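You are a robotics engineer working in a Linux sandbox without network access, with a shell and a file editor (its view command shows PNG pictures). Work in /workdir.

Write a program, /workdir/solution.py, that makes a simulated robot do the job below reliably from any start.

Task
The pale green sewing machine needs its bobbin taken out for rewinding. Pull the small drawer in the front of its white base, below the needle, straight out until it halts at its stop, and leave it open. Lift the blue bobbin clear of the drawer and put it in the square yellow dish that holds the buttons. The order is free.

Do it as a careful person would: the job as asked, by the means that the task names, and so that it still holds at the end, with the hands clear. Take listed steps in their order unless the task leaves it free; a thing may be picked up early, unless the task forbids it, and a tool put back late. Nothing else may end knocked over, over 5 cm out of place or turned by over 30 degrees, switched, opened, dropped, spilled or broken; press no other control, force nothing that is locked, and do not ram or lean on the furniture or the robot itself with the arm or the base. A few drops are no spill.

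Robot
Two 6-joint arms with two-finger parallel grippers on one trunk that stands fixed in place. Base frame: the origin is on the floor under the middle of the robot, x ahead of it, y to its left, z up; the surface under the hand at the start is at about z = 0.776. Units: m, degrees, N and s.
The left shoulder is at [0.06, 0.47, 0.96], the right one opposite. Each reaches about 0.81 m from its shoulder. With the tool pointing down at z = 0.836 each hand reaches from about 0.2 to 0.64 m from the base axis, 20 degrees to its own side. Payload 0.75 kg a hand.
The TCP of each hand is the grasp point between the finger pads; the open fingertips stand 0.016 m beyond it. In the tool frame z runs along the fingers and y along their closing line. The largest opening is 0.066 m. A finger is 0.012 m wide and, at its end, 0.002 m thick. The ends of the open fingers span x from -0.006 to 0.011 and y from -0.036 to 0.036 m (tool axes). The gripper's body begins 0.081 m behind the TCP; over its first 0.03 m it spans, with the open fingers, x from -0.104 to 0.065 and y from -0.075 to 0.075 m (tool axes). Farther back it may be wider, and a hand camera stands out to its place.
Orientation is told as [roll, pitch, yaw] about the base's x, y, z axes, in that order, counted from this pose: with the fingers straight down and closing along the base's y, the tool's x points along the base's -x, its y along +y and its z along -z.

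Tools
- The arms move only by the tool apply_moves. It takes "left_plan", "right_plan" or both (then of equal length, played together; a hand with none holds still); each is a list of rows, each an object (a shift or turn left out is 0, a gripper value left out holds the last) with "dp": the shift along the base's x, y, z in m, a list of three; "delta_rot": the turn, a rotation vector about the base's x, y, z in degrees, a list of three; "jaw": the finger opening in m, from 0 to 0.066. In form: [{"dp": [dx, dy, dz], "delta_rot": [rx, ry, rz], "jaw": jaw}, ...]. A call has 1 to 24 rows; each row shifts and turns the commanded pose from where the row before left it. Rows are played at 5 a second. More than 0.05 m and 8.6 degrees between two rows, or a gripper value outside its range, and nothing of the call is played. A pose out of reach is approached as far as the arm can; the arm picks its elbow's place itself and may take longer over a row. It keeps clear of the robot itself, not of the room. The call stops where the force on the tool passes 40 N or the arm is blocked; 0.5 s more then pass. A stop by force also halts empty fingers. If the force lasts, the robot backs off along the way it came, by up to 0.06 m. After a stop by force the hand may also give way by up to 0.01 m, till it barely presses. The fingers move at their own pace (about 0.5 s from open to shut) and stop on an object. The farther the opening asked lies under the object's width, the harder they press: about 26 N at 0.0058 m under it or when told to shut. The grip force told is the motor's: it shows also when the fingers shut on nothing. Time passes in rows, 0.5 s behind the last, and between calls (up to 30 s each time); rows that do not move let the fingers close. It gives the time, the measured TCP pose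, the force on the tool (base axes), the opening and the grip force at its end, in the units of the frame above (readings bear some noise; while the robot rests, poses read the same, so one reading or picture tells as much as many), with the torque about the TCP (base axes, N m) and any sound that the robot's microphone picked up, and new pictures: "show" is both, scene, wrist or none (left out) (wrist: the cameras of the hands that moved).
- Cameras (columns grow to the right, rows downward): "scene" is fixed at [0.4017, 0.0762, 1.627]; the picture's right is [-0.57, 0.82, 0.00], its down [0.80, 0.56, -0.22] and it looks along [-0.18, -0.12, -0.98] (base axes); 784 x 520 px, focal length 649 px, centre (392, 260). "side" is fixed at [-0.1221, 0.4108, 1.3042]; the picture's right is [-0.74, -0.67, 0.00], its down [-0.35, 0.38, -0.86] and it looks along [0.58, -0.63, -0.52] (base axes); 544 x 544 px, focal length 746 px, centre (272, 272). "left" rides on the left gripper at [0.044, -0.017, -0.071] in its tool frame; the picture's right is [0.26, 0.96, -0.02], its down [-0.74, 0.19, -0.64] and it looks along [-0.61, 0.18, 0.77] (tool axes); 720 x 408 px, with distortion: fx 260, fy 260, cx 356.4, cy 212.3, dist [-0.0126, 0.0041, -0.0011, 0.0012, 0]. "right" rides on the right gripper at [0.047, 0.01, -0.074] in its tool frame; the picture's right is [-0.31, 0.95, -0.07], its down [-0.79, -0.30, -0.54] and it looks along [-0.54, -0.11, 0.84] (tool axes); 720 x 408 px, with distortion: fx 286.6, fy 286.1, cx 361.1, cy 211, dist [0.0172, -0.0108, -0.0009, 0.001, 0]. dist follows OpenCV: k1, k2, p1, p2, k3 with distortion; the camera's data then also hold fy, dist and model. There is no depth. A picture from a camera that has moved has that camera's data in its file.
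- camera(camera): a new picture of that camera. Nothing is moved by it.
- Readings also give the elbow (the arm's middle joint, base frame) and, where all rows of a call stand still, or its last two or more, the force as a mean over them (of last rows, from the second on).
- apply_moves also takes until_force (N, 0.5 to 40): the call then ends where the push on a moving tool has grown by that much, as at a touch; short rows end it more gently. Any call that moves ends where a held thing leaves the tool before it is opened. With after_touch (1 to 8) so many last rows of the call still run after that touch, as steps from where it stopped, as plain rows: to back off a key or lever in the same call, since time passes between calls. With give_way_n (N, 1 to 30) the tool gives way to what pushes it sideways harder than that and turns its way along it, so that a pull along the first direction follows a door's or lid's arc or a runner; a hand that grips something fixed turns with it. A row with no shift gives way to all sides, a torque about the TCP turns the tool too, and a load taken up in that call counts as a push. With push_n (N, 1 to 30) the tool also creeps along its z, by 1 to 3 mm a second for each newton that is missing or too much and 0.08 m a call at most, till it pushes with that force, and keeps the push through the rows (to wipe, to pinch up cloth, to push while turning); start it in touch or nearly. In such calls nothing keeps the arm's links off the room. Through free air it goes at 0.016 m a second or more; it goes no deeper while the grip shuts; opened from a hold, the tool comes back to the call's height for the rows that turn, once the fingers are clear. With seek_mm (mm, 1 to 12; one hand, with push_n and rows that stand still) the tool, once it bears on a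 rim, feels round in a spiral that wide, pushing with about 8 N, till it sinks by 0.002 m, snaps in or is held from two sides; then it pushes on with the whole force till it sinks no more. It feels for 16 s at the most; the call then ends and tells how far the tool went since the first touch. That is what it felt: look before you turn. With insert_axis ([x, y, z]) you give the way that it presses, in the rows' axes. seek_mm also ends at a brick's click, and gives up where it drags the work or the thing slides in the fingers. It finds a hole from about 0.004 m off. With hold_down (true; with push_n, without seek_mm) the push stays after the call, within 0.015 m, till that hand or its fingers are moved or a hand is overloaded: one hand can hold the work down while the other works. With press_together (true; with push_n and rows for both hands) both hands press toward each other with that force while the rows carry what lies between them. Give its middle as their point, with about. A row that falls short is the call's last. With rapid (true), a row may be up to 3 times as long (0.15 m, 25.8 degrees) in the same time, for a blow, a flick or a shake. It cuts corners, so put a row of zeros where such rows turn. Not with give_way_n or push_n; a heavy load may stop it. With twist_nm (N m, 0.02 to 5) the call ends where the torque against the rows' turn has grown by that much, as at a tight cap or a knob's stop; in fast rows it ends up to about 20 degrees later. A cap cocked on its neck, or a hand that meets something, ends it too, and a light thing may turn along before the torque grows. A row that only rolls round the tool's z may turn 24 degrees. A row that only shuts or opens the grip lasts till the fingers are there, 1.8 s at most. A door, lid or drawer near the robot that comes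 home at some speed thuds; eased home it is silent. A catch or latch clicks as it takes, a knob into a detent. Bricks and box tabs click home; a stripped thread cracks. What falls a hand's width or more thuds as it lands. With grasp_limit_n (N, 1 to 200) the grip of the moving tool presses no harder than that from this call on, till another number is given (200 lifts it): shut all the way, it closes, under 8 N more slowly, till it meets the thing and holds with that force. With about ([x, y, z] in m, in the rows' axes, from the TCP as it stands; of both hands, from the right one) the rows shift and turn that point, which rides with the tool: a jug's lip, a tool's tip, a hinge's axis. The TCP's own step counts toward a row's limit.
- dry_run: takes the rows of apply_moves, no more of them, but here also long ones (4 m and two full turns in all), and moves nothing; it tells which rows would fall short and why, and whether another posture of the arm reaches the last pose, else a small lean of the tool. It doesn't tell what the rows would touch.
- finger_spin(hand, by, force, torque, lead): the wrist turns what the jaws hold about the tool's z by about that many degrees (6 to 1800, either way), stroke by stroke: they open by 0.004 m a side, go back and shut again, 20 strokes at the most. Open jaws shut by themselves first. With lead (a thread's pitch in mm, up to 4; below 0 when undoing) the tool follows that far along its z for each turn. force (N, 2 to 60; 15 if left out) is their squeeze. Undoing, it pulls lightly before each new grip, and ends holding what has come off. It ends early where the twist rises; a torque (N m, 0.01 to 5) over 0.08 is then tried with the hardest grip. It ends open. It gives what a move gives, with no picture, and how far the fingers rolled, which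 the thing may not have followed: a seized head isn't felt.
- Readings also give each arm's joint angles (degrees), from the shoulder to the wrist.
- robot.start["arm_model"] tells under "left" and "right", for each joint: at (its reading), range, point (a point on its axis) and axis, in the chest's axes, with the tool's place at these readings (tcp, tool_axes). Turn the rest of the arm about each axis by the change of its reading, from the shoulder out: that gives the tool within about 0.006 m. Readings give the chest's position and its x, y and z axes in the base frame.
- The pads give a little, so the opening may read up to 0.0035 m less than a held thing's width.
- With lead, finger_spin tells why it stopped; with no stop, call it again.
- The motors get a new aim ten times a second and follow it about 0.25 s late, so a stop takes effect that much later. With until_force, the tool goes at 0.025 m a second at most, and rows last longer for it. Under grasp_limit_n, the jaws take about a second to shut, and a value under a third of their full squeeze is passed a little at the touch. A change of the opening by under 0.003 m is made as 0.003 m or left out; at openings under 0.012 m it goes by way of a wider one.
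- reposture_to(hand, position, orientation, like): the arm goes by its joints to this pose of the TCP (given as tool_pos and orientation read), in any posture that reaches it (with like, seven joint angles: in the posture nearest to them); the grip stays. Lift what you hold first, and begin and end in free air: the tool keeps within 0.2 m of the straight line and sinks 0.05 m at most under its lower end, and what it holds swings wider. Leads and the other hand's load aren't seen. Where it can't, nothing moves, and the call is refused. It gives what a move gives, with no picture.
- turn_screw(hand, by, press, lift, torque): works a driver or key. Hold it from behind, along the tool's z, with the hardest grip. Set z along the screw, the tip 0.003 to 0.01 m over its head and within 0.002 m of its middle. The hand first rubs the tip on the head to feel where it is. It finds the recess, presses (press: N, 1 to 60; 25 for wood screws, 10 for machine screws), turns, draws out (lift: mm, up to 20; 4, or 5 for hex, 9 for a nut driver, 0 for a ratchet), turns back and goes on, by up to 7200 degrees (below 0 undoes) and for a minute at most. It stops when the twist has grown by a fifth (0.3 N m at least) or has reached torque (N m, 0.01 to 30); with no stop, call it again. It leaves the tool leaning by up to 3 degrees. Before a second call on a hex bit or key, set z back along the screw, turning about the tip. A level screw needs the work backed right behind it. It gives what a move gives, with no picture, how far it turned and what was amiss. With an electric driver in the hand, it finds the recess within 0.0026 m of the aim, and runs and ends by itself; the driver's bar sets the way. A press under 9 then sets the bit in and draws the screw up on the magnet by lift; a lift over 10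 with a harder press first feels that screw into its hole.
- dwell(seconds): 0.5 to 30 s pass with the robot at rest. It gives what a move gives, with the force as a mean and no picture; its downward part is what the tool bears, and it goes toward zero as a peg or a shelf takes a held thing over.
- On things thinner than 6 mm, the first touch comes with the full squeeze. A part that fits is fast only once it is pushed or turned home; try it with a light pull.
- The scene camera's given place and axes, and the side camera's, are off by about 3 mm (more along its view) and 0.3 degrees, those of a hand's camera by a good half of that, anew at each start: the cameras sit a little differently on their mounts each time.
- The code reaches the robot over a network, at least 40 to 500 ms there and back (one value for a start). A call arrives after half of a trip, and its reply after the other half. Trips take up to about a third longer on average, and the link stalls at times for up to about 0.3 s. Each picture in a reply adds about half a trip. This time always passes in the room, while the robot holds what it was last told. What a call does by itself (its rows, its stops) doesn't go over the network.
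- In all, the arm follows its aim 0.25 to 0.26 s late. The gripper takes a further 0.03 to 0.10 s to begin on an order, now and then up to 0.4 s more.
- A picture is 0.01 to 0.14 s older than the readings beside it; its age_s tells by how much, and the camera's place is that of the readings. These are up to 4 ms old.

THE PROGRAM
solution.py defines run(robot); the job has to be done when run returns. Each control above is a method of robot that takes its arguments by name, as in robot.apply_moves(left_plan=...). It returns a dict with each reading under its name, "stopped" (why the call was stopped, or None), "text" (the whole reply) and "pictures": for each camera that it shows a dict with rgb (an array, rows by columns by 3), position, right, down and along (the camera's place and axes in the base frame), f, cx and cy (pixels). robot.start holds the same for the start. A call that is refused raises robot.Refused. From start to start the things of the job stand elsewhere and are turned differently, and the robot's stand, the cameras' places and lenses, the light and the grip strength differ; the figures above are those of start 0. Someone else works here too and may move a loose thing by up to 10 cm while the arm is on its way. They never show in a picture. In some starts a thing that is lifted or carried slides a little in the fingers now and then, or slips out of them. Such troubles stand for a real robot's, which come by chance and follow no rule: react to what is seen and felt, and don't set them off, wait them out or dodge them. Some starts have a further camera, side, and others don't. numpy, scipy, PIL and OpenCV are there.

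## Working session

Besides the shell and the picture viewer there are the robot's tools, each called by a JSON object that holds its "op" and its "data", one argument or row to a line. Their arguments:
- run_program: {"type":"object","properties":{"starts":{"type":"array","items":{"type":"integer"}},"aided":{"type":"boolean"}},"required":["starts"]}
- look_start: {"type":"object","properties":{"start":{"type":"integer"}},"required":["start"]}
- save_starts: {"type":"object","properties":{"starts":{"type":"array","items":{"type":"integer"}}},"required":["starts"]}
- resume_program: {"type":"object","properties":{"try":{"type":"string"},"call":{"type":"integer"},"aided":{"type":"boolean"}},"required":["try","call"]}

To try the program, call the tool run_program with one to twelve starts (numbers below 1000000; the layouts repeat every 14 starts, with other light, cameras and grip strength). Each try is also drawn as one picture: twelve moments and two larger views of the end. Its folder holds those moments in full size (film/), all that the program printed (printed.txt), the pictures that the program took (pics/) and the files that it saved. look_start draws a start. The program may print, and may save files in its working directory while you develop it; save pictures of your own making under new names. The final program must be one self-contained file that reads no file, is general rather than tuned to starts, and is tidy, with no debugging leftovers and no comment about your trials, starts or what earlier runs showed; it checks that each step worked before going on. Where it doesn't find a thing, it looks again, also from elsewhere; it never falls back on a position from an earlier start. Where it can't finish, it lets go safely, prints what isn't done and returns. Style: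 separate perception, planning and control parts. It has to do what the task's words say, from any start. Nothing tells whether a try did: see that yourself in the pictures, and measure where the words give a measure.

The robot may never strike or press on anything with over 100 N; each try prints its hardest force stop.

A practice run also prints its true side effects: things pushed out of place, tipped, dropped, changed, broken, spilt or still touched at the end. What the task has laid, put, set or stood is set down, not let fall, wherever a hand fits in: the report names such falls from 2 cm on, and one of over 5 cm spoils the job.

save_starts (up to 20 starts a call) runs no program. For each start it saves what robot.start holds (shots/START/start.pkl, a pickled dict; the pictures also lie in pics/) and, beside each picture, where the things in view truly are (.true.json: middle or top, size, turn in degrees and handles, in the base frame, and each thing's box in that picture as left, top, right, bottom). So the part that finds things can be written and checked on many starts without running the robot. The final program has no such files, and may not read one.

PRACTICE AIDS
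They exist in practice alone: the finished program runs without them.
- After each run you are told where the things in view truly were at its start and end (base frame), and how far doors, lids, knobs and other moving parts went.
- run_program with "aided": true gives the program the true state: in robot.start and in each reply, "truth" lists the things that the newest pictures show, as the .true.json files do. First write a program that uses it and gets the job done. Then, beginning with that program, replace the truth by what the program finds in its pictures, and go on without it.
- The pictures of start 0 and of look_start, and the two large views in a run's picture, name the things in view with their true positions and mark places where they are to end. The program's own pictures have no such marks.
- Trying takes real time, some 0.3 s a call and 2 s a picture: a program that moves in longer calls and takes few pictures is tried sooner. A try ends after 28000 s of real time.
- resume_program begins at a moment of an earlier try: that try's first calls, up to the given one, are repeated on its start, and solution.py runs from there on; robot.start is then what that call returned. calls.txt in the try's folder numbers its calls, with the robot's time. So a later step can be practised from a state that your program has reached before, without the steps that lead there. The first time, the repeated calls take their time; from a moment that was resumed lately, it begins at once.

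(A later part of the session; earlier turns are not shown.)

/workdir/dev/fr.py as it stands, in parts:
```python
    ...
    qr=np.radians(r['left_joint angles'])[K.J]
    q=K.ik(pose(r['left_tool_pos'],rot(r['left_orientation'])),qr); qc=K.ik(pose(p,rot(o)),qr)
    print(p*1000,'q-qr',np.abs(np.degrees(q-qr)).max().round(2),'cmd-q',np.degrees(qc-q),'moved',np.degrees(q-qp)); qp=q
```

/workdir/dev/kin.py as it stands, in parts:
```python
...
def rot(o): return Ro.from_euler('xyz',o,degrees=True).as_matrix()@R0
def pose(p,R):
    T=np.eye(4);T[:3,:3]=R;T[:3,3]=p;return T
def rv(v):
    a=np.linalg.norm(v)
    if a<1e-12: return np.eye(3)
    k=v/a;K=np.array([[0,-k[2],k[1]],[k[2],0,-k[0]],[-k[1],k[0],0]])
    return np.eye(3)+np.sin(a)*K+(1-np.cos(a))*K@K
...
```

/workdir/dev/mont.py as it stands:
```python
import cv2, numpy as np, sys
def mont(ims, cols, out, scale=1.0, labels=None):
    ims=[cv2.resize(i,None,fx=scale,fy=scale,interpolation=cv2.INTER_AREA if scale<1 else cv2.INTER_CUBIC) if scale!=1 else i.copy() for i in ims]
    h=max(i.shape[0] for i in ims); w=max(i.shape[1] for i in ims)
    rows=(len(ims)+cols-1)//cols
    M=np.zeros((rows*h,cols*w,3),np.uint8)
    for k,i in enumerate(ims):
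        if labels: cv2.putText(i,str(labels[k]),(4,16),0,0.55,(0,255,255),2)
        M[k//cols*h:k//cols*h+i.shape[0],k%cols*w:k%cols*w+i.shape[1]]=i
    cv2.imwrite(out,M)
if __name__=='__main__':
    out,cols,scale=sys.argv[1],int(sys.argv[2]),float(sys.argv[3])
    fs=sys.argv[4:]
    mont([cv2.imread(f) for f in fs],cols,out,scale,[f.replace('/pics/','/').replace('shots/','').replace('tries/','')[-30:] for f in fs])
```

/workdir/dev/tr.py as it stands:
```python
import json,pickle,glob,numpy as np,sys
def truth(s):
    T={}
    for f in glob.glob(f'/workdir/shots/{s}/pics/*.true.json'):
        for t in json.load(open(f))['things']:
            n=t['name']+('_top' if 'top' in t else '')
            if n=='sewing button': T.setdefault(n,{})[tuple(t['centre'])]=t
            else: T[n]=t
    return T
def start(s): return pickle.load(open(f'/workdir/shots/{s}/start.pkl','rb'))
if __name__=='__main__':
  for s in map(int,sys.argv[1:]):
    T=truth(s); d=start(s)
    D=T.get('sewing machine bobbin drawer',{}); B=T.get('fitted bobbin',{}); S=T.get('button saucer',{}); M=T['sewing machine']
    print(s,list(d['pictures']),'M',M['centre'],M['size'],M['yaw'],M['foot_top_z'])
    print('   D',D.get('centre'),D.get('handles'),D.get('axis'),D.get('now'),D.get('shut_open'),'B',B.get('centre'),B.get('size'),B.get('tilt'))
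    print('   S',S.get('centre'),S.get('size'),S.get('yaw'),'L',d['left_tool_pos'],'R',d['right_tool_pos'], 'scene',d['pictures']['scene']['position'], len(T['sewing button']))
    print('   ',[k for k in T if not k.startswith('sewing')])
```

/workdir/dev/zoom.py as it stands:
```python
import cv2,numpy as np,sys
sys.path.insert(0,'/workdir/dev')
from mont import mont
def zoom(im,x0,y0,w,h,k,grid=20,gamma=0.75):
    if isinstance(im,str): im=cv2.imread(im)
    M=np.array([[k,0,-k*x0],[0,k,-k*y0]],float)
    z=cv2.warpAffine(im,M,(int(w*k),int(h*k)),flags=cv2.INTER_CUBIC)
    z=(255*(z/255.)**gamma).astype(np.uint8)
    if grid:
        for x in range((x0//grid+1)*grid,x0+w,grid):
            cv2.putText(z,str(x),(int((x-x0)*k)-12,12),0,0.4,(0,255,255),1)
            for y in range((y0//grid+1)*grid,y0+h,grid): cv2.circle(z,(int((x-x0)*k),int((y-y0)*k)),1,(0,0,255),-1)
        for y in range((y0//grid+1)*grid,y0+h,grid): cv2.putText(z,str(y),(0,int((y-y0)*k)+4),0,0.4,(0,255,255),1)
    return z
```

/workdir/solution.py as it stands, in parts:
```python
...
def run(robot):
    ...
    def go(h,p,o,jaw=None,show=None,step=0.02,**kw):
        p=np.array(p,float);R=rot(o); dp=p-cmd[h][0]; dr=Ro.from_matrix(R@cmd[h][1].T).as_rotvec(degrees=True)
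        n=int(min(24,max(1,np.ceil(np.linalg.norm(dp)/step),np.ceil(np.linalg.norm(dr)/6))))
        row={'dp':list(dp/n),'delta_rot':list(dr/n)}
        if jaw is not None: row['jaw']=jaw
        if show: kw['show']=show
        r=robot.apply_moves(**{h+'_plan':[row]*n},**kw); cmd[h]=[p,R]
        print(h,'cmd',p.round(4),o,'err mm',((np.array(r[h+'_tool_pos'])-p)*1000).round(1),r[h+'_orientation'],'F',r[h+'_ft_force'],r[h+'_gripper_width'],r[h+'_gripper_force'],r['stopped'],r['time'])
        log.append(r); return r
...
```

View /workdir/dev/a.png

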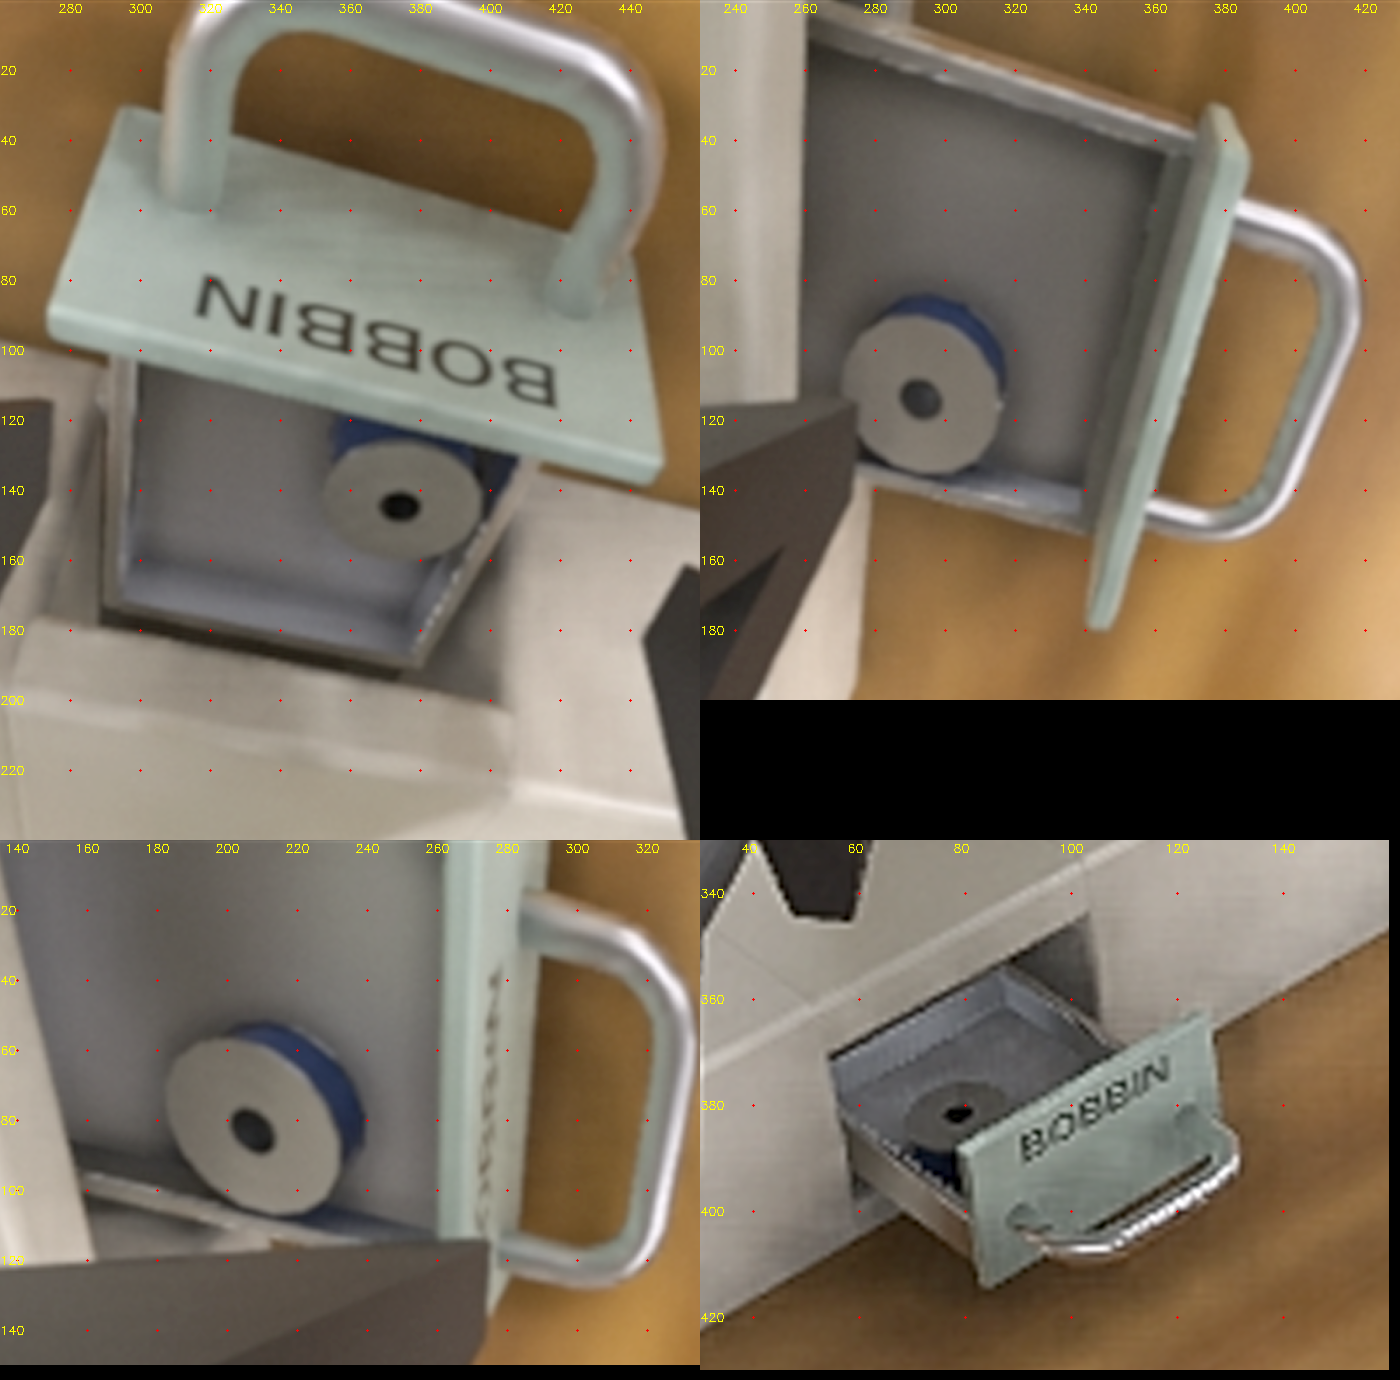

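```bash
cd /workdir; cat > dev/ba.py <<'E'
import sys,json; sys.path.insert(0,'dev')
from kin import *; import cv2
from scipy.optimize import least_squares
np.set_printoptions(suppress=True,precision=2,linewidth=200)
P='runs/003_start0/pics/'
names=dict(pf=-3,pb=0,pw=29,p0=10,p1=42,ow=29,o1=43,o0=10,H=55,tb=52,tw=25,t1=23,f=15,yl=86,n0=50,n1=120,nw=35,tf=2)
def pts(v):
    g=dict(zip(names,v)); e=-37.5; globals().update(g)
    return dict(fbm=(pf+e,-pw,p0),fbp=(pf+e,pw,p0),ftm=(pf+e,-pw,p1),ftp=(pf+e,pw,p1),btm=(pb+e,-pw,p1),btp=(pb+e,pw,p1),otp=(0,ow,o1),otm=(0,-ow,o1),obp=(0,ow,o0),seam=(0,ow,H),
     twm=(tb+e,-tw,t1),twp=(tb+e,tw,t1),flm=(tb-2+e,-tw+2,f),flp=(tb-2+e,tw-2,f),bob=(-11.3,12,26.3),ffm=(tf+e,-tw+2,f),ffp=(tf+e,tw-2,f),ctf=(0,yl,H),cbf=(0,yl,0),ctb=(190,yl,H),
     n00=(n0,-nw,H),n01=(n0,nw,H),n11=(n1,nw,H),n10=(n1,-nw,H))
obs={'028_left':dict(fbm=(294.3,30),ftm=(273.4,90),btm=(274.3,95.7),ftp=(450,132),btp=(446.3,139),otp=(406.3,203.4),otm=(269.4,176.3),seam=(406.3,225.7),twm=(290,174.3),twp=(380.6,191.4),flm=(298.6,160),flp=(377.7,175.7),bob=(374.3,144.9),cbf=(488,153),n00=(253,248),n01=(385,266)),
'041_side':dict(ftp=(80,388.5),ftm=(126.6,363.6),fbp=(84.3,414.9),otp=(54.2,370.8),otm=(103.2,343.2),obp=(58.9,397.9),twm=(87.2,354.2),flm=(87.5,361.7),bob=(78.7,381.5),cbf=(16,430.5),ctf=(5,386),n00=(78,313),n01=(17,342.5),n10=(42,286)),
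'033_left':dict(bob=(293.1,113.7),ftm=(387.1,45.7),fbm=(380,30),ftp=(347.1,180.6),btp=(340,179.4),ffm=(362.9,43.4),ffp=(340,140),cbf=(274,200)),
'029_left':dict(ctf=(455,266),cbf=(432,205),ctb=(365,364),n00=(248,290),n01=(363,302),n11=(343,344),n10=(248,339),bob=(346,196),ftm=(277,156),ftp=(393,178),otp=(370,237),otm=(266,221))}
O=np.array([452,84,776.])
C={k:json.load(open(P+k+'.json')) for k in obs}
def res(x):
    p=pts(x[:len(names)]); r=[(x[:len(names)]-list(names.values()))/20]
    for i,(k,o) in enumerate(obs.items()):
        c=C[k]; d=x[len(names)+6*i:][:6]
        R=rv(np.radians(d[3:]))@np.array([c['right'],c['down'],c['along']]).T; t=np.array(c['position'])*1000-O+d[:3]
        X=(np.array([p[n] for n in o])-t)@R
        u=cv2.projectPoints(X,np.zeros(3),np.zeros(3),np.array([[c['f'],0,c['cx']-.5],[0,c.get('fy',c['f']),c['cy']-.5],[0,0,1]]),np.array(c.get('dist',[0]*5),float))[0][:,0]
        r+= [(u-np.array(list(o.values()))).ravel(), d/([3,3,3,.3,.3,.3] if 'side' in k else [10,10,10,4,4,4])]
    return np.concatenate(r)
s=least_squares(res,np.r_[list(names.values()),np.zeros(24)],loss='soft_l1')
print({k:round(float(v),1) for k,v in zip(names,s.x)}); print(s.x[len(names):].reshape(-1,6)); print(np.sqrt(np.mean(s.fun**2)))
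E
python3 dev/ba.py;  python3 -c "
import sys; sys.path.insert(0,'dev')
from zoom import *
P='runs/003_start0/pics/'
mont([zoom(P+'001_left.png',230,90,270,140,3,gamma=.5),zoom(P+'004_left.png',230,90,270,140,3,gamma=.5),zoom(P+'000_right.png',230,110,270,140,3,gamma=.5),zoom('shots/8/pics/000_side.png',0,130,270,140,3,gamma=.5),zoom('shots/7/pics/000_side.png',0,160,270,140,3,gamma=.5),zoom(P+'041_side.png',0,215,270,140,3,gamma=.5)],2,'dev/a.png')"
```

```text
{'pf': -4.6, 'pb': -1.7, 'pw': 28.7, 'p0': 10.4, 'p1': 44.5, 'ow': 31.0, 'o1': 46.5, 'o0': 9.9, 'H': 58.8, 'tb': 62.0, 'tw': 25.3, 't1': 24.8, 'f': 15.4, 'yl': 84.4, 'n0': 54.6, 'n1': 132.4, 'nw': 39.7, 'tf': 1.6}
[[-0.99 -6.51  1.08  0.04 -0.77 -0.49]
 [-0.16  0.19  1.47 -0.19 -0.04  0.15]
 [-2.25 -4.71 -1.09  0.57 -1.09 -0.22]
 [-0.38 -6.27 -5.99  1.51 -2.19  0.2 ]]
0.909183372631511
```

View /workdir/dev/a.png

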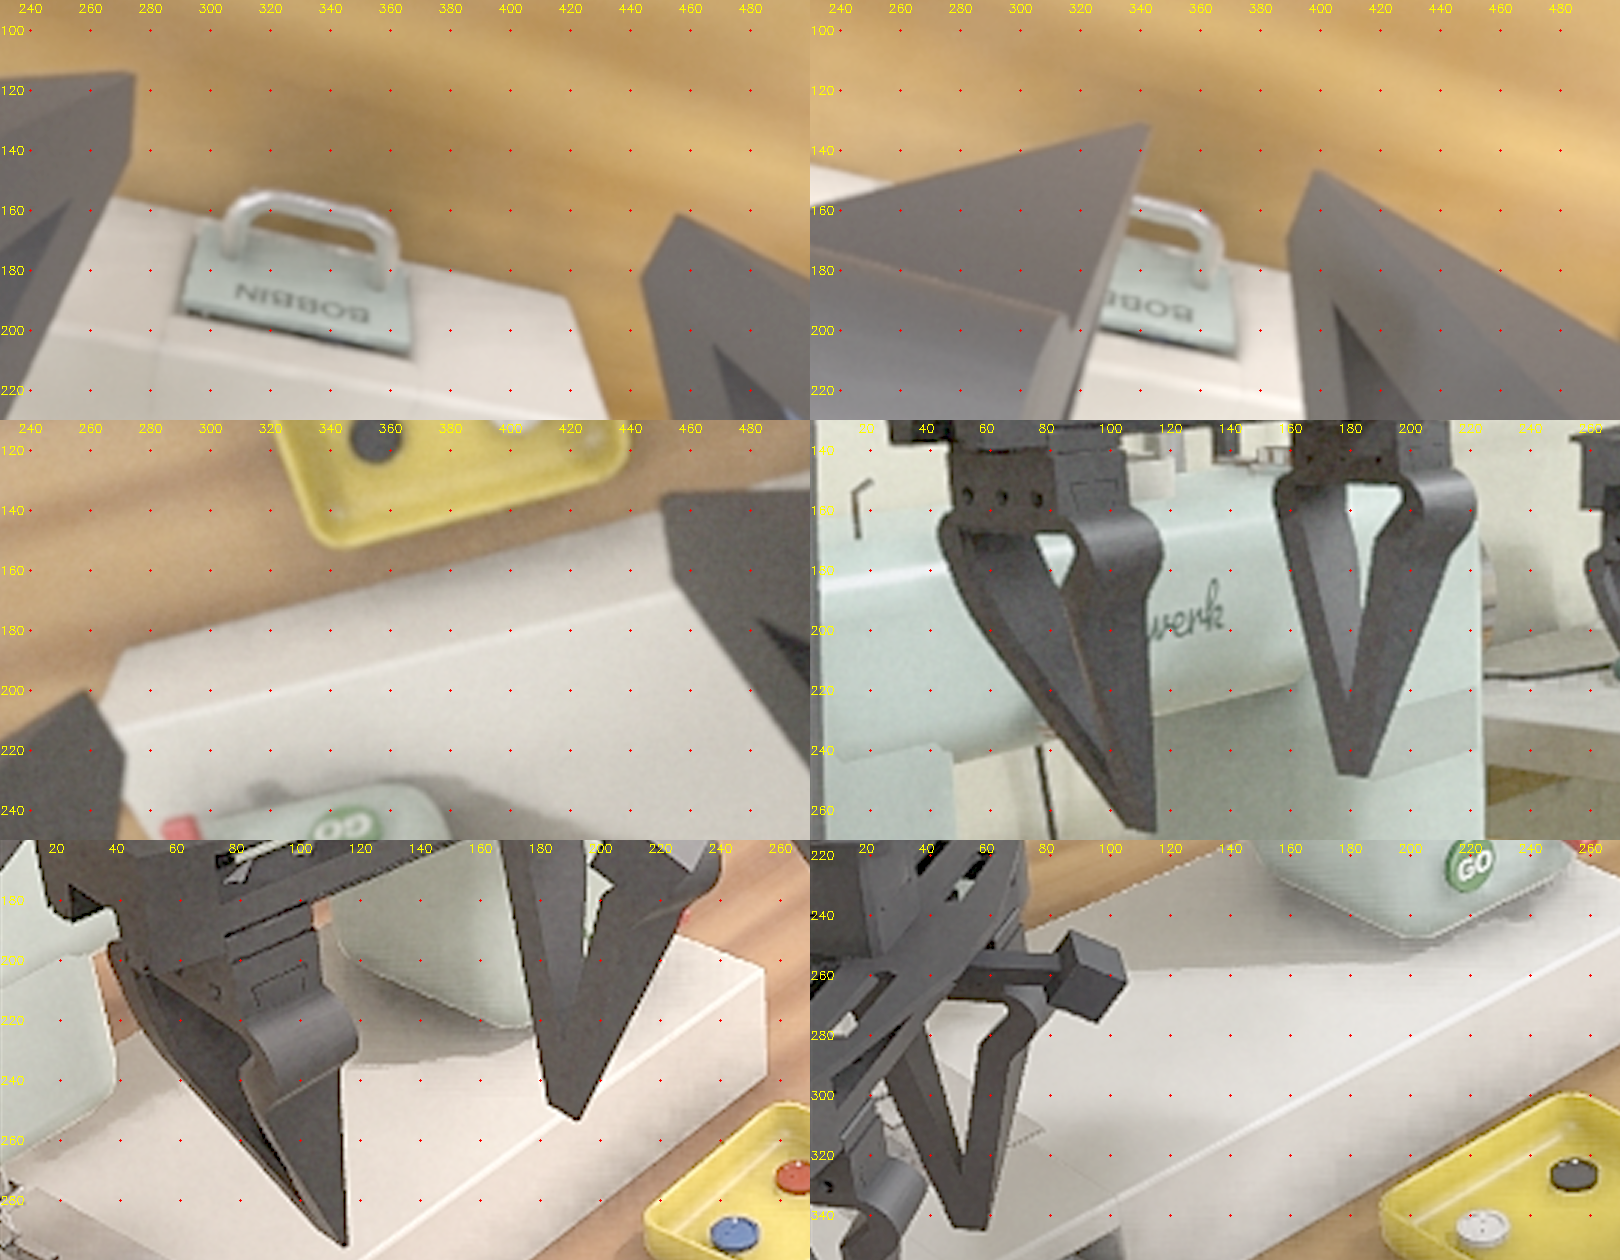

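```bash
cd /workdir; cat > dev/fing.py <<'E'
import sys,json,pickle; sys.path.insert(0,'dev')
from kin import *; import cv2
from tr import *; from mont import mont
from scipy.optimize import least_squares
from scipy.ndimage import map_coordinates
np.set_printoptions(suppress=True,precision=2,linewidth=200)
def camtool(r,h):
    p=r['pictures'][h]; T=pose(r[h+'_tool_pos'],rot(r[h+'_orientation']))
    C=pose(p['position'],Ro.from_matrix(np.array([p['right'],p['down'],p['along']]).T).as_matrix())
    return np.linalg.inv(T)@C
V=[]
L=pickle.load(open('runs/003_start0/log.pkl','rb'))
for r in L[1:5]: V.append((0,r['pictures']['left'],camtool(r,'left'),r['left_gripper_width']))
k=1
for s in range(20):
    r=start(s)
    for h in('left','right'):
        if (s,h)!=(0,'left'): V.append((k,r['pictures'][h],camtool(r,h),r[h+'_gripper_width'])); k+=1
print('cam pos',np.array([v[2][:3,3] for v in V[4::2]]).min(0)*1000,np.array([v[2][:3,3] for v in V[4::2]]).max(0)*1000,np.array([v[2][:3,3] for v in V[5::2]]).min(0)*1000,np.array([v[2][:3,3] for v in V[5::2]]).max(0)*1000)
print('f',sorted(v[1]['f'] for v in V)[::6], set(v[1]['rgb'].shape for v in V), set(v[1].get('model') for v in V))
def proj(c,C,d,X):
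    R=C[:3,:3]@rv(np.radians(d[3:])); X=(X-C[:3,3]*1000-C[:3,:3]@d[:3])@R
    return cv2.projectPoints(X,np.zeros(3),np.zeros(3),np.array([[c['f'],0,c['cx']-.5],[0,c.get('fy',c['f']),c['cy']-.5],[0,0,1]]),np.array(c.get('dist',[0]*5),float))[0][:,0]
def edge(g,name,sg,w,s):
    zt,x0,x1,a,b,y0,c,t,d=g; s=np.asarray(s,float); w=w*500
    if name=='no': return np.c_[x1+b*s,sg*(w+y0+t+d*s),zt-s]
    if name=='ni': return np.c_[x1+b*s,sg*(w+y0+c*s),zt-s]
    if name=='fi': return np.c_[x0-a*s,sg*(w+y0+c*s),zt-s]
    if name=='tip': return np.c_[x0+(x1-x0)*s/40,sg*(w+y0)+0*s,zt+0*s]
g=np.array([16,-3,8,.25,.25,0,0,1.5,.38]); D=np.zeros((k,6))
S=np.arange(4,38,2.)
ims=[cv2.GaussianBlur(v[1]['rgb'].astype(np.float32),(0,0),0.6) for v in V]
for rad in (14,10,6,3,3):
    obs=[]
    for vi,(ci,c,C,w) in enumerate(V):
        for sg in(-1,1):
            for nm in('no','fi','tip'):
                if nm!='no' and sg*C[1,3]>w/2-0.008: continue
                u=proj(c,C,D[ci],edge(g,nm,sg,w,S)); t=u[-1]-u[0]; t/=np.linalg.norm(t); n=np.array([-t[1],t[0]])
                mid=proj(c,C,D[ci],edge(g,'ni',sg,w,[25]))[0]
                if (mid-u[0])@n>0: n=-n
                o=np.arange(-rad-2,rad+2.01,0.25); P=u[:,None]+o[None,:,None]*n
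                I=np.stack([map_coordinates(ims[vi][...,ch],[P[...,1],P[...,0]],order=1,mode='nearest') for ch in range(3)],-1).mean(-1)
                G=(I[:,12:-4]-I[:,4:-12])*(I[:,:-16]<70); j=G.argmax(1); ok=(G.max(1)>20)&(u[:,0]>5)&(u[:,0]<715)&(u[:,1]<400)
                if ok.sum()>3: obs.append((vi,sg,nm,S[ok],P[np.arange(len(S)),j+8][ok],n))
    def res(x):
        D=x[9:].reshape(-1,6)
        return np.concatenate([(proj(V[vi][1],V[vi][2],D[V[vi][0]],edge(x[:9],nm,sg,V[vi][3],s))-u)@n*2 for vi,sg,nm,s,u,n in obs]+[(D/[1.5,1.5,2,.15,.15,.15]).ravel()])
    sp=np.zeros((sum(len(o[3]) for o in obs)+6*k,9+6*k),bool); i=0
    for o in obs: sp[i:i+len(o[3]),:9]=1; c=V[o[0]][0]; sp[i:i+len(o[3]),9+6*c:15+6*c]=1; i+=len(o[3])
    sp[i:,9:]=np.eye(6*k)
    sol=least_squares(res,np.r_[g,D.ravel()],loss='soft_l1',jac_sparsity=sp,x_scale='jac',max_nfev=40); g=sol.x[:9]; D=sol.x[9:].reshape(-1,6)
    print(rad,g.round(3).tolist(),np.median(np.abs(sol.fun))/2,len(sol.fun))
print(D[0],D.mean(0),D.std(0),np.abs(D).max(0))
out=[]
for vi in (0,3,4,9):
    ci,c,C,w=V[vi]; im=(255*(c['rgb'][...,::-1]/255.)**.6).astype(np.uint8).copy()
    for sg in(-1,1):
        for nm in('no','fi','tip','ni'):
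            for u in proj(c,C,D[ci],edge(g,nm,sg,w,np.arange(0,41 if nm=='tip' else 71,5))): cv2.circle(im,tuple(np.clip(np.round(u),-99,999).astype(int)),1,(0,0,255),-1)
    out.append(im)
mont(out,2,'dev/a.png')
E
time python3 dev/fing.py
```

```text
cam pos [ 44.51   5.69 -74.71] [ 55.35  19.31 -68.62] [ 44.04 -17.27 -75.65] [ 56.89  -8.28 -69.19]
f [224.2, 229.2, 244.1, 252.6, 259.8, 264.9, 281.0, 308.9] {(408, 720, 3)} {'radial'}
14 [15.774, -1.254, 8.679, 0.349, 0.206, -0.028, 0.088, 1.452, 0.425] 0.1800423715327356 4318
10 [15.501, -1.107, 8.594, 0.353, 0.205, -0.155, 0.096, 2.304, 0.428] 0.14688441320138917 4317
6 [15.526, -1.11, 8.582, 0.354, 0.205, -0.135, 0.096, 2.367, 0.424] 0.18170672303635083 4311
3 [15.569, -1.135, 8.597, 0.353, 0.204, -0.12, 0.096, 2.247, 0.427] 0.212256165291342 4294
3 [15.587, -1.137, 8.59, 0.353, 0.205, -0.113, 0.096, 2.258, 0.427] 0.21586972039678745 4297
[-0.55 -1.16  0.81  0.    0.03 -0.09] [-0.   -0.18 -0.27  0.01  0.   -0.02] [1.18 1.11 1.87 0.07 0.06 0.1 ] [2.94 2.35 4.07 0.23 0.2  0.21]
real	0m25.283s
user	0m24.923s
sys	0m0.382s
```

View /workdir/dev/a.png

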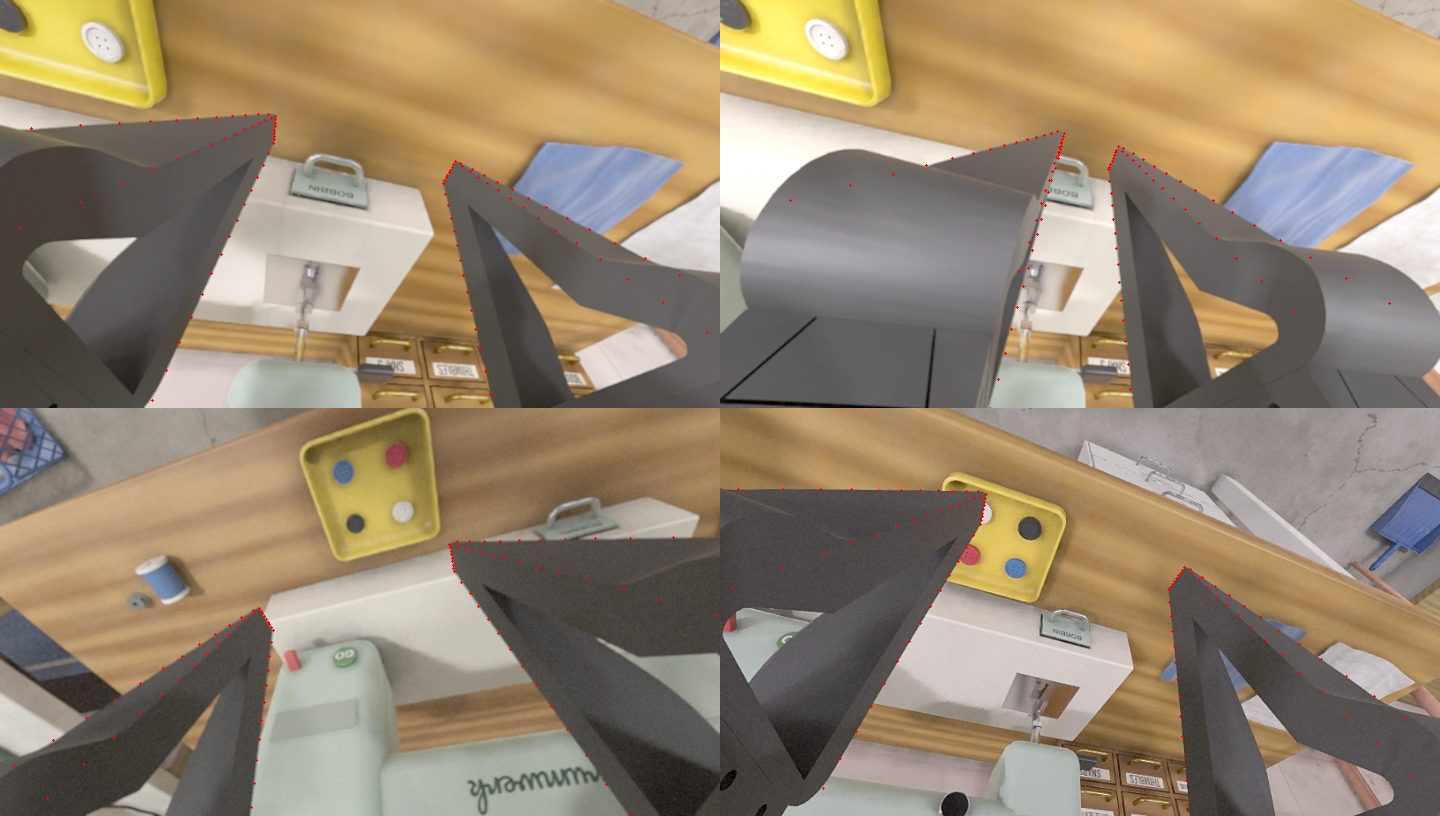

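```bash
cd /workdir
cat >> dev/tr.py <<'E'
REF={'sewing machine':(0.095,-0.1243),'sewing machine bobbin drawer':(0.018,0),'sewing machine start button':(0.037,-0.2443),'sewing machine power switch':(0.030,-0.2993),'sewing machine bobbin winder':(0.107,-0.2593),'sewing machine needle bar':(0.089,0),'sewing machine hand wheel':(0.101,-0.3433),'sewing machine presser foot':(0.110,0.0427)}
def frame(T):
    n=[k for k in REF if k in T]; A=np.array([REF[k] for k in n]); B=np.array([T[k]['centre'][:2] for k in n])
    a=(A-A.mean(0))@[1,1j]; b=(B-B.mean(0))@[1,1j]; th=np.angle((b*a.conj()).sum())
    M=np.eye(4); M[:2,:2]=[[np.cos(th),-np.sin(th)],[np.sin(th),np.cos(th)]]; M[:2,3]=B.mean(0)-M[:2,:2]@A.mean(0); M[2,3]=T['sewing machine']['foot_top_z'][0]
    return M
E
cat > dev/ov.py <<'E'
import sys; sys.path.insert(0,'dev')
from tr import *; from mont import mont; import cv2, itertools
B=[((0,-334,0),(190,86,59)),((40,-330,59),(162,-220,240)),((60,-330,165),(142,40,258)),((60,-35,132),(142,40,258)),((38,-60,170),(60,-35,195)),((80,-10,59),(120,12,132)),((100,12,120),(122,80,130))]
out=[]
for s,c in [(3,'side'),(1,'side'),(5,'scene'),(2,'scene'),(12,'side'),(6,'scene')]:
    p=start(s)['pictures'][c]; M=frame(truth(s))
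    def pr(X):
        d=np.array(X)/1000@M[:3,:3].T+M[:3,3]-p['position']; z=d@p['along']
        return np.stack([p['cx']-.5+p['f']*(d@p['right'])/z,p['cy']-.5+p['f']*(d@p['down'])/z],-1)
    U=pr([c for b in B for c in itertools.product(*zip(*b))]); lo=U.min(0)-10; k=560/(U.max(0)+10-lo).max()
    im=cv2.warpAffine(p['rgb'][...,::-1],np.array([[k,0,-k*lo[0]],[0,k,-k*lo[1]]]),(560,520),flags=cv2.INTER_CUBIC)
    for b in B:
        C=np.array(list(itertools.product(*zip(*b)))); u=((pr(C)-lo)*k).round().astype(int)
        for i in range(8):
            for j in(1,2,4):
                if not i&j: cv2.line(im,tuple(u[i]),tuple(u[i|j]),(0,0,255),1)
    out.append(im)
mont(out,3,'dev/a.png')
for s in range(14):
    T=truth(s);M=frame(T);I=np.linalg.inv(M)
    f=lambda n:((I@np.r_[T[n]['centre'],1])[:3]*1000).round(0) if n in T else None
    print(s,M[:3,3].round(3),round(np.degrees(np.arctan2(M[1,0],M[0,0])),1),'bob',f('fitted bobbin'),'dish',f('button saucer'),'spool',f('thread spool'),'denim',f('denim patch'))
E
python3 dev/ov.py
```

```text
0 [0.452 0.084 0.776] 0.0 bob [26. 12. 20.] dish [ -83. -180.   10.] spool None denim [-16. 238.   1.]
1 [ 0.472 -0.118  0.787] -6.8 bob None dish [ -81. -320.   11.] spool [ -60. -435.   22.] denim [-15. 237.   1.]
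2 [0.431 0.16  0.79 ] 4.6 bob [24. -2. 21.] dish [-103.  -92.   10.] spool None denim [-16. 238.   1.]
3 [0.531 0.528 0.787] -3.3 bob [36.  9. 21.] dish [-70. -99.  10.] spool [ -59. -435.   14.] denim None
4 [0.453 0.006 0.781] -6.1 bob [17.  5. 21.] dish [-103. -120.   11.] spool None denim [-16. 237.   2.]
5 [0.454 0.059 0.772] -4.9 bob [26. 14. 21.] dish [ -82. -262.   11.] spool None denim [-16. 237.   2.]
6 [0.56  0.012 0.776] 0.2 bob [31. 12. 21.] dish [-103. -221.   10.] spool None denim [-16. 237.   2.]
7 [0.478 0.079 0.78 ] 3.8 bob [ 31. -11.  21.] dish [ -85. -251.   11.] spool [ -59. -435.   24.] denim None
8 [0.489 0.082 0.772] 3.9 bob [40.  8. 21.] dish [ -74. -216.   10.] spool [ -59. -435.   21.] denim None
9 [0.466 0.079 0.773] 4.9 bob [20. -1. 20.] dish [-102. -185.    9.] spool [ -59. -435.   14.] denim [-16. 237.   1.]
10 [0.515 0.013 0.778] 0.1 bob [32. -8. 21.] dish [ -98. -239.   10.] spool None denim [-16. 237.   2.]
11 [0.444 0.099 0.783] 1.2 bob None dish [-102. -161.   10.] spool [ -59. -435.   14.] denim [-16. 237.   2.]
12 [ 0.494 -0.063  0.778] 2.8 bob None dish [ -93. -142.    9.] spool [ -59. -435.   13.] denim [-16. 238.   1.]
13 [ 0.481 -0.029  0.779] 6.1 bob None dish [ -95. -170.   10.] spool [ -58. -435.   23.] denim [-16. 238.   2.]
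```

View /workdir/dev/a.png

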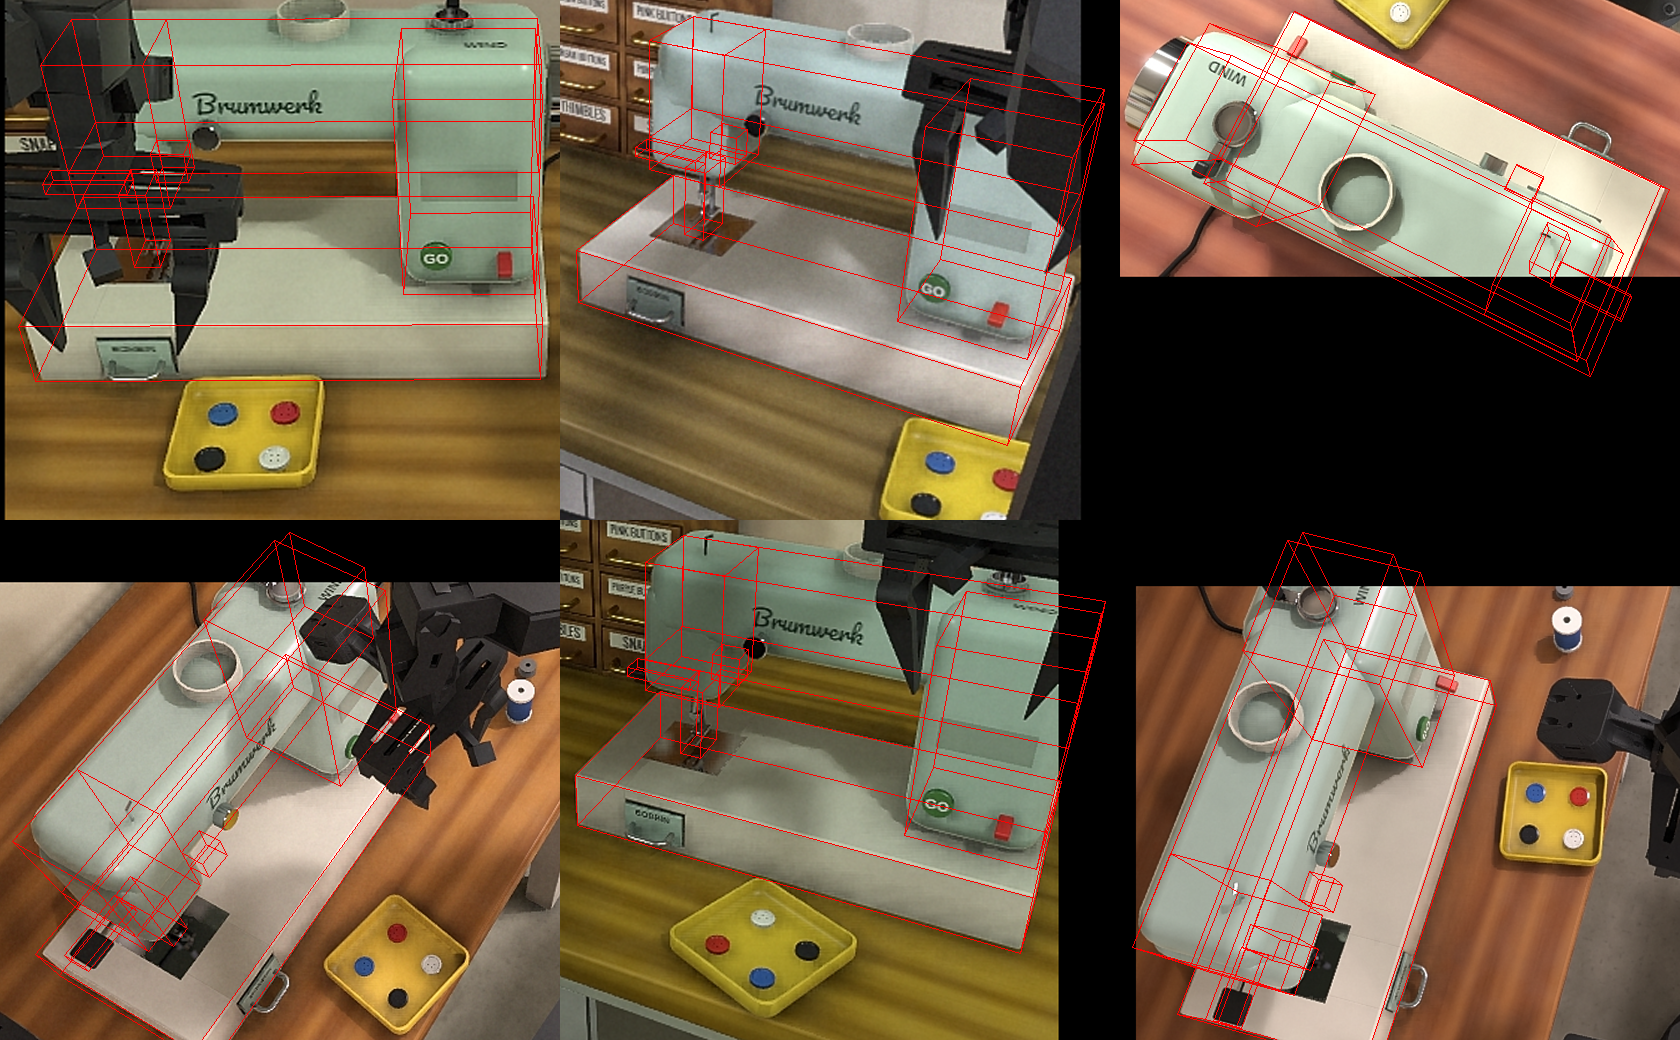

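{"op": "save_starts", "data": {
  "starts": [20,21,22,23,24,25,26,27,28,29,30,31,32,33,34,35,36,37,38,39]
}}

```text
shots/20: start.pkl, pics/000_scene.true.json, pics/000_right.true.json, pics/000_left.true.json, pics/000_side.true.json
shots/21: start.pkl, pics/000_scene.true.json, pics/000_right.true.json, pics/000_left.true.json, pics/000_side.true.json
shots/22: start.pkl, pics/000_scene.true.json, pics/000_right.true.json, pics/000_left.true.json, pics/000_side.true.json
shots/23: start.pkl, pics/000_scene.true.json, pics/000_right.true.json, pics/000_left.true.json, pics/000_side.true.json
shots/24: start.pkl, pics/000_scene.true.json, pics/000_right.true.json, pics/000_left.true.json, pics/000_side.true.json
shots/25: start.pkl, pics/000_scene.true.json, pics/000_right.true.json, pics/000_left.true.json, pics/000_side.true.json
shots/26: start.pkl, pics/000_scene.true.json, pics/000_right.true.json, pics/000_left.true.json, pics/000_side.true.json
shots/27: start.pkl, pics/000_scene.true.json, pics/000_right.true.json, pics/000_left.true.json, pics/000_side.true.json
shots/28: start.pkl, pics/000_scene.true.json, pics/000_right.true.json, pics/000_left.true.json, pics/000_side.true.json
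shots/29: start.pkl, pics/000_scene.true.json, pics/000_right.true.json, pics/000_left.true.json, pics/000_side.true.json
shots/30: start.pkl, pics/000_scene.true.json, pics/000_right.true.json, pics/000_left.true.json, pics/000_side.true.json
shots/31: start.pkl, pics/000_scene.true.json, pics/000_right.true.json, pics/000_left.true.json, pics/000_side.true.json
shots/32: start.pkl, pics/000_scene.true.json, pics/000_right.true.json, pics/000_left.true.json, pics/000_side.true.json
shots/33: start.pkl, pics/000_scene.true.json, pics/000_right.true.json, pics/000_left.true.json, pics/000_side.true.json
shots/34: start.pkl, pics/000_scene.true.json, pics/000_right.true.json, pics/000_left.true.json, pics/000_side.true.json
shots/35: start.pkl, pics/000_scene.true.json, pics/000_right.true.json, pics/000_left.true.json, pics/000_side.true.json
shots/36: start.pkl, pics/000_scene.true.json, pics/000_right.true.json, pics/000_left.true.json, pics/000_side.true.json
shots/37: start.pkl, pics/000_scene.true.json, pics/000_right.true.json, pics/000_left.true.json, pics/000_side.true.json
shots/38: start.pkl, pics/000_scene.true.json, pics/000_right.true.json, pics/000_left.true.json, pics/000_side.true.json
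shots/39: start.pkl, pics/000_scene.true.json, pics/000_right.true.json, pics/000_left.true.json, pics/000_side.true.json
```

{"op": "save_starts", "data": {
  "starts": [40,41,42,43,44,45,46,47,48,49,50,51,52,53,54,55,56,57,58,59]
}}

```text
shots/40: start.pkl, pics/000_scene.true.json, pics/000_right.true.json, pics/000_left.true.json, pics/000_side.true.json
shots/41: start.pkl, pics/000_scene.true.json, pics/000_right.true.json, pics/000_left.true.json, pics/000_side.true.json
shots/42: start.pkl, pics/000_scene.true.json, pics/000_right.true.json, pics/000_left.true.json, pics/000_side.true.json
shots/43: start.pkl, pics/000_scene.true.json, pics/000_right.true.json, pics/000_left.true.json, pics/000_side.true.json
shots/44: start.pkl, pics/000_scene.true.json, pics/000_right.true.json, pics/000_left.true.json, pics/000_side.true.json
shots/45: start.pkl, pics/000_scene.true.json, pics/000_right.true.json, pics/000_left.true.json, pics/000_side.true.json
shots/46: start.pkl, pics/000_scene.true.json, pics/000_right.true.json, pics/000_left.true.json, pics/000_side.true.json
shots/47: start.pkl, pics/000_scene.true.json, pics/000_right.true.json, pics/000_left.true.json, pics/000_side.true.json
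shots/48: start.pkl, pics/000_scene.true.json, pics/000_right.true.json, pics/000_left.true.json, pics/000_side.true.json
shots/49: start.pkl, pics/000_scene.true.json, pics/000_right.true.json, pics/000_left.true.json, pics/000_side.true.json
shots/50: start.pkl, pics/000_scene.true.json, pics/000_right.true.json, pics/000_left.true.json, pics/000_side.true.json
shots/51: start.pkl, pics/000_scene.true.json, pics/000_right.true.json, pics/000_left.true.json, pics/000_side.true.json
shots/52: start.pkl, pics/000_scene.true.json, pics/000_right.true.json, pics/000_left.true.json, pics/000_side.true.json
shots/53: start.pkl, pics/000_scene.true.json, pics/000_right.true.json, pics/000_left.true.json, pics/000_side.true.json
shots/54: start.pkl, pics/000_scene.true.json, pics/000_right.true.json, pics/000_left.true.json, pics/000_side.true.json
shots/55: start.pkl, pics/000_scene.true.json, pics/000_right.true.json, pics/000_left.true.json, pics/000_side.true.json
shots/56: start.pkl, pics/000_scene.true.json, pics/000_right.true.json, pics/000_left.true.json, pics/000_side.true.json
shots/57: start.pkl, pics/000_scene.true.json, pics/000_right.true.json, pics/000_left.true.json, pics/000_side.true.json
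shots/58: start.pkl, pics/000_scene.true.json, pics/000_right.true.json, pics/000_left.true.json, pics/000_side.true.json
shots/59: start.pkl, pics/000_scene.true.json, pics/000_right.true.json, pics/000_left.true.json, pics/000_side.true.json
```

```bash
cd /workdir; cat > dev/col.py <<'E'
import sys; sys.path.insert(0,'dev')
from tr import *; import cv2
np.set_printoptions(suppress=True,precision=2,linewidth=200)
rows=[];ns=0;dims=set()
for s in range(60):
    d=start(s);T=truth(s);M=frame(T); ns+='side' in d['pictures']
    if s>=14 and np.abs(M-frame(truth(s%14))).max()>0.004: print('differs',s)
    if T['sewing machine bobbin drawer']['now']>0.001: print('open',s)
    if 'fitted bobbin' in T and s%14 in(1,11,12,13): print(s%14,(np.linalg.inv(M)@np.r_[T['fitted bobbin']['centre'],1])[:3]*1000,end=';')
    for c in('scene','side'):
        if c not in d['pictures']: continue
        p=d['pictures'][c]; dims.add((c,p['rgb'].shape,'dist' in p))
        def col(X):
            v=np.array(X)-p['position']; z=v@p['along']
            u=np.stack([p['cx']+p['f']*(v@p['right'])/z,p['cy']+p['f']*(v@p['down'])/z],-1).astype(int)
            ok=(u>=0).all(1)&(u[:,0]<p['rgb'].shape[1])&(u[:,1]<p['rgb'].shape[0]); k=p['rgb'][u[ok,1],u[ok,0]].astype(float)
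            k=k[(k.max(1)>75)]
            return np.median(k,0) if len(k)>len(u)*.5 else np.full(3,np.nan)
        a=np.linspace(0,6.28,40); ring=np.c_[np.cos(a),np.sin(a),0*a]; S=np.array(T['button saucer_top']['top'])
        m=lambda X:np.array(X)@M[:3,:3].T+M[:3,3]
        rows.append([col(S+ring*.012),col(m(np.c_[-.07+0*a,np.linspace(-.02,.12,40),0*a])),col(m(np.c_[.02+0*a,np.linspace(-.2,.08,40),.059+0*a])),col(m(np.c_[.08+0*a,np.linspace(-.1,.02,40),.25+0*a]))])
R=np.array(rows); print(ns,dims)
L=np.log(R+10); a=L[...,0]-L[...,1]; b=L[...,1]-L[...,2]; l=R.mean(-1)
q=[0,2,10,50,90,98,100]
for i,n in enumerate(['dish','table','base','body']): print(n,'R/G',np.nanpercentile(a[:,i],q),'G/B',np.nanpercentile(b[:,i],q),'R/B',np.nanpercentile((a+b)[:,i],q),'lum',np.nanpercentile(l[:,i],q).round())
print('dish-table R/G',np.nanpercentile(a[:,0]-a[:,1],q),'G/B',np.nanpercentile(b[:,0]-b[:,1],q),'logG',np.nanpercentile(L[:,0,1]-L[:,1,1],q))
print('body-base R/G',np.nanpercentile(a[:,3]-a[:,2],q),'G/B',np.nanpercentile(b[:,3]-b[:,2],q))
P=np.array([[np.linalg.inv(frame(truth(s)))@np.r_[start(s)[h+'_tool_pos'],1] for h in('left','right')] for s in range(60)]); print(P.min(0),P.max(0))
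print(np.abs([start(s)[h+'_orientation'] for h in('left','right') for s in range(60)]).max(0), set(tuple(start(s)['arm_model']['left']['point'][1]) for s in range(60)), set(tuple(np.round(start(s)['chest position'],3)) for s in range(60)))
E
python3 dev/col.py
```

```text
11 [19.23  6.58 21.  ];11 [19.27  6.6  21.  ];12 [35.64  0.78 21.  ];60 {('scene', (520, 784, 3), False), ('side', (544, 544, 3), False)}
dish R/G [-0.01  0.01  0.07  0.15  0.23  0.25  0.29] G/B [0.52 0.55 0.74 1.04 1.34 1.5  1.53] R/B [0.56 0.65 0.83 1.19 1.49 1.65 1.72] lum [ 98. 105. 125. 150. 186. 200. 217.]
table R/G [0.11 0.16 0.22 0.33 0.46 0.52 0.6 ] G/B [0.07 0.12 0.21 0.45 0.77 1.18 1.25] R/B [0.41 0.49 0.58 0.79 1.11 1.51 1.56] lum [ 55.  59.  64.  85. 110. 128. 142.]
base R/G [-0.08 -0.06 -0.02  0.04  0.11  0.13  0.17] G/B [-0.04  0.03  0.05  0.1   0.16  0.19  0.21] R/B [-0.02  0.01  0.07  0.16  0.24  0.26  0.29] lum [104. 118. 135. 176. 211. 228. 243.]
body R/G [-0.21 -0.17 -0.15 -0.08 -0.02  0.01  0.03] G/B [0.01 0.02 0.04 0.08 0.16 0.18 0.18] R/B [-0.18 -0.1  -0.06  0.01  0.09  0.12  0.13] lum [ 90. 113. 136. 170. 198. 225. 246.]
dish-table R/G [-0.44 -0.4  -0.3  -0.18 -0.08 -0.04 -0.02] G/B [-0.41 -0.11  0.07  0.58  0.92  1.05  1.28] logG [0.16 0.29 0.44 0.69 0.97 1.13 1.15]
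body-base R/G [-0.17 -0.16 -0.15 -0.13 -0.11 -0.08 -0.03] G/B [-0.09 -0.07 -0.04 -0.01  0.    0.01  0.02]
[[-0.23 -0.13  0.16  1.  ]
 [-0.25 -0.52  0.18  1.  ]] [[ 0.01  0.69  0.31  1.  ]
 [-0.07 -0.13  0.31  1.  ]]
[0.9 2.  0.2] {(0.06, 0.47, 0.0)} {(np.float64(0.0), np.float64(0.0), np.float64(0.96))}
```

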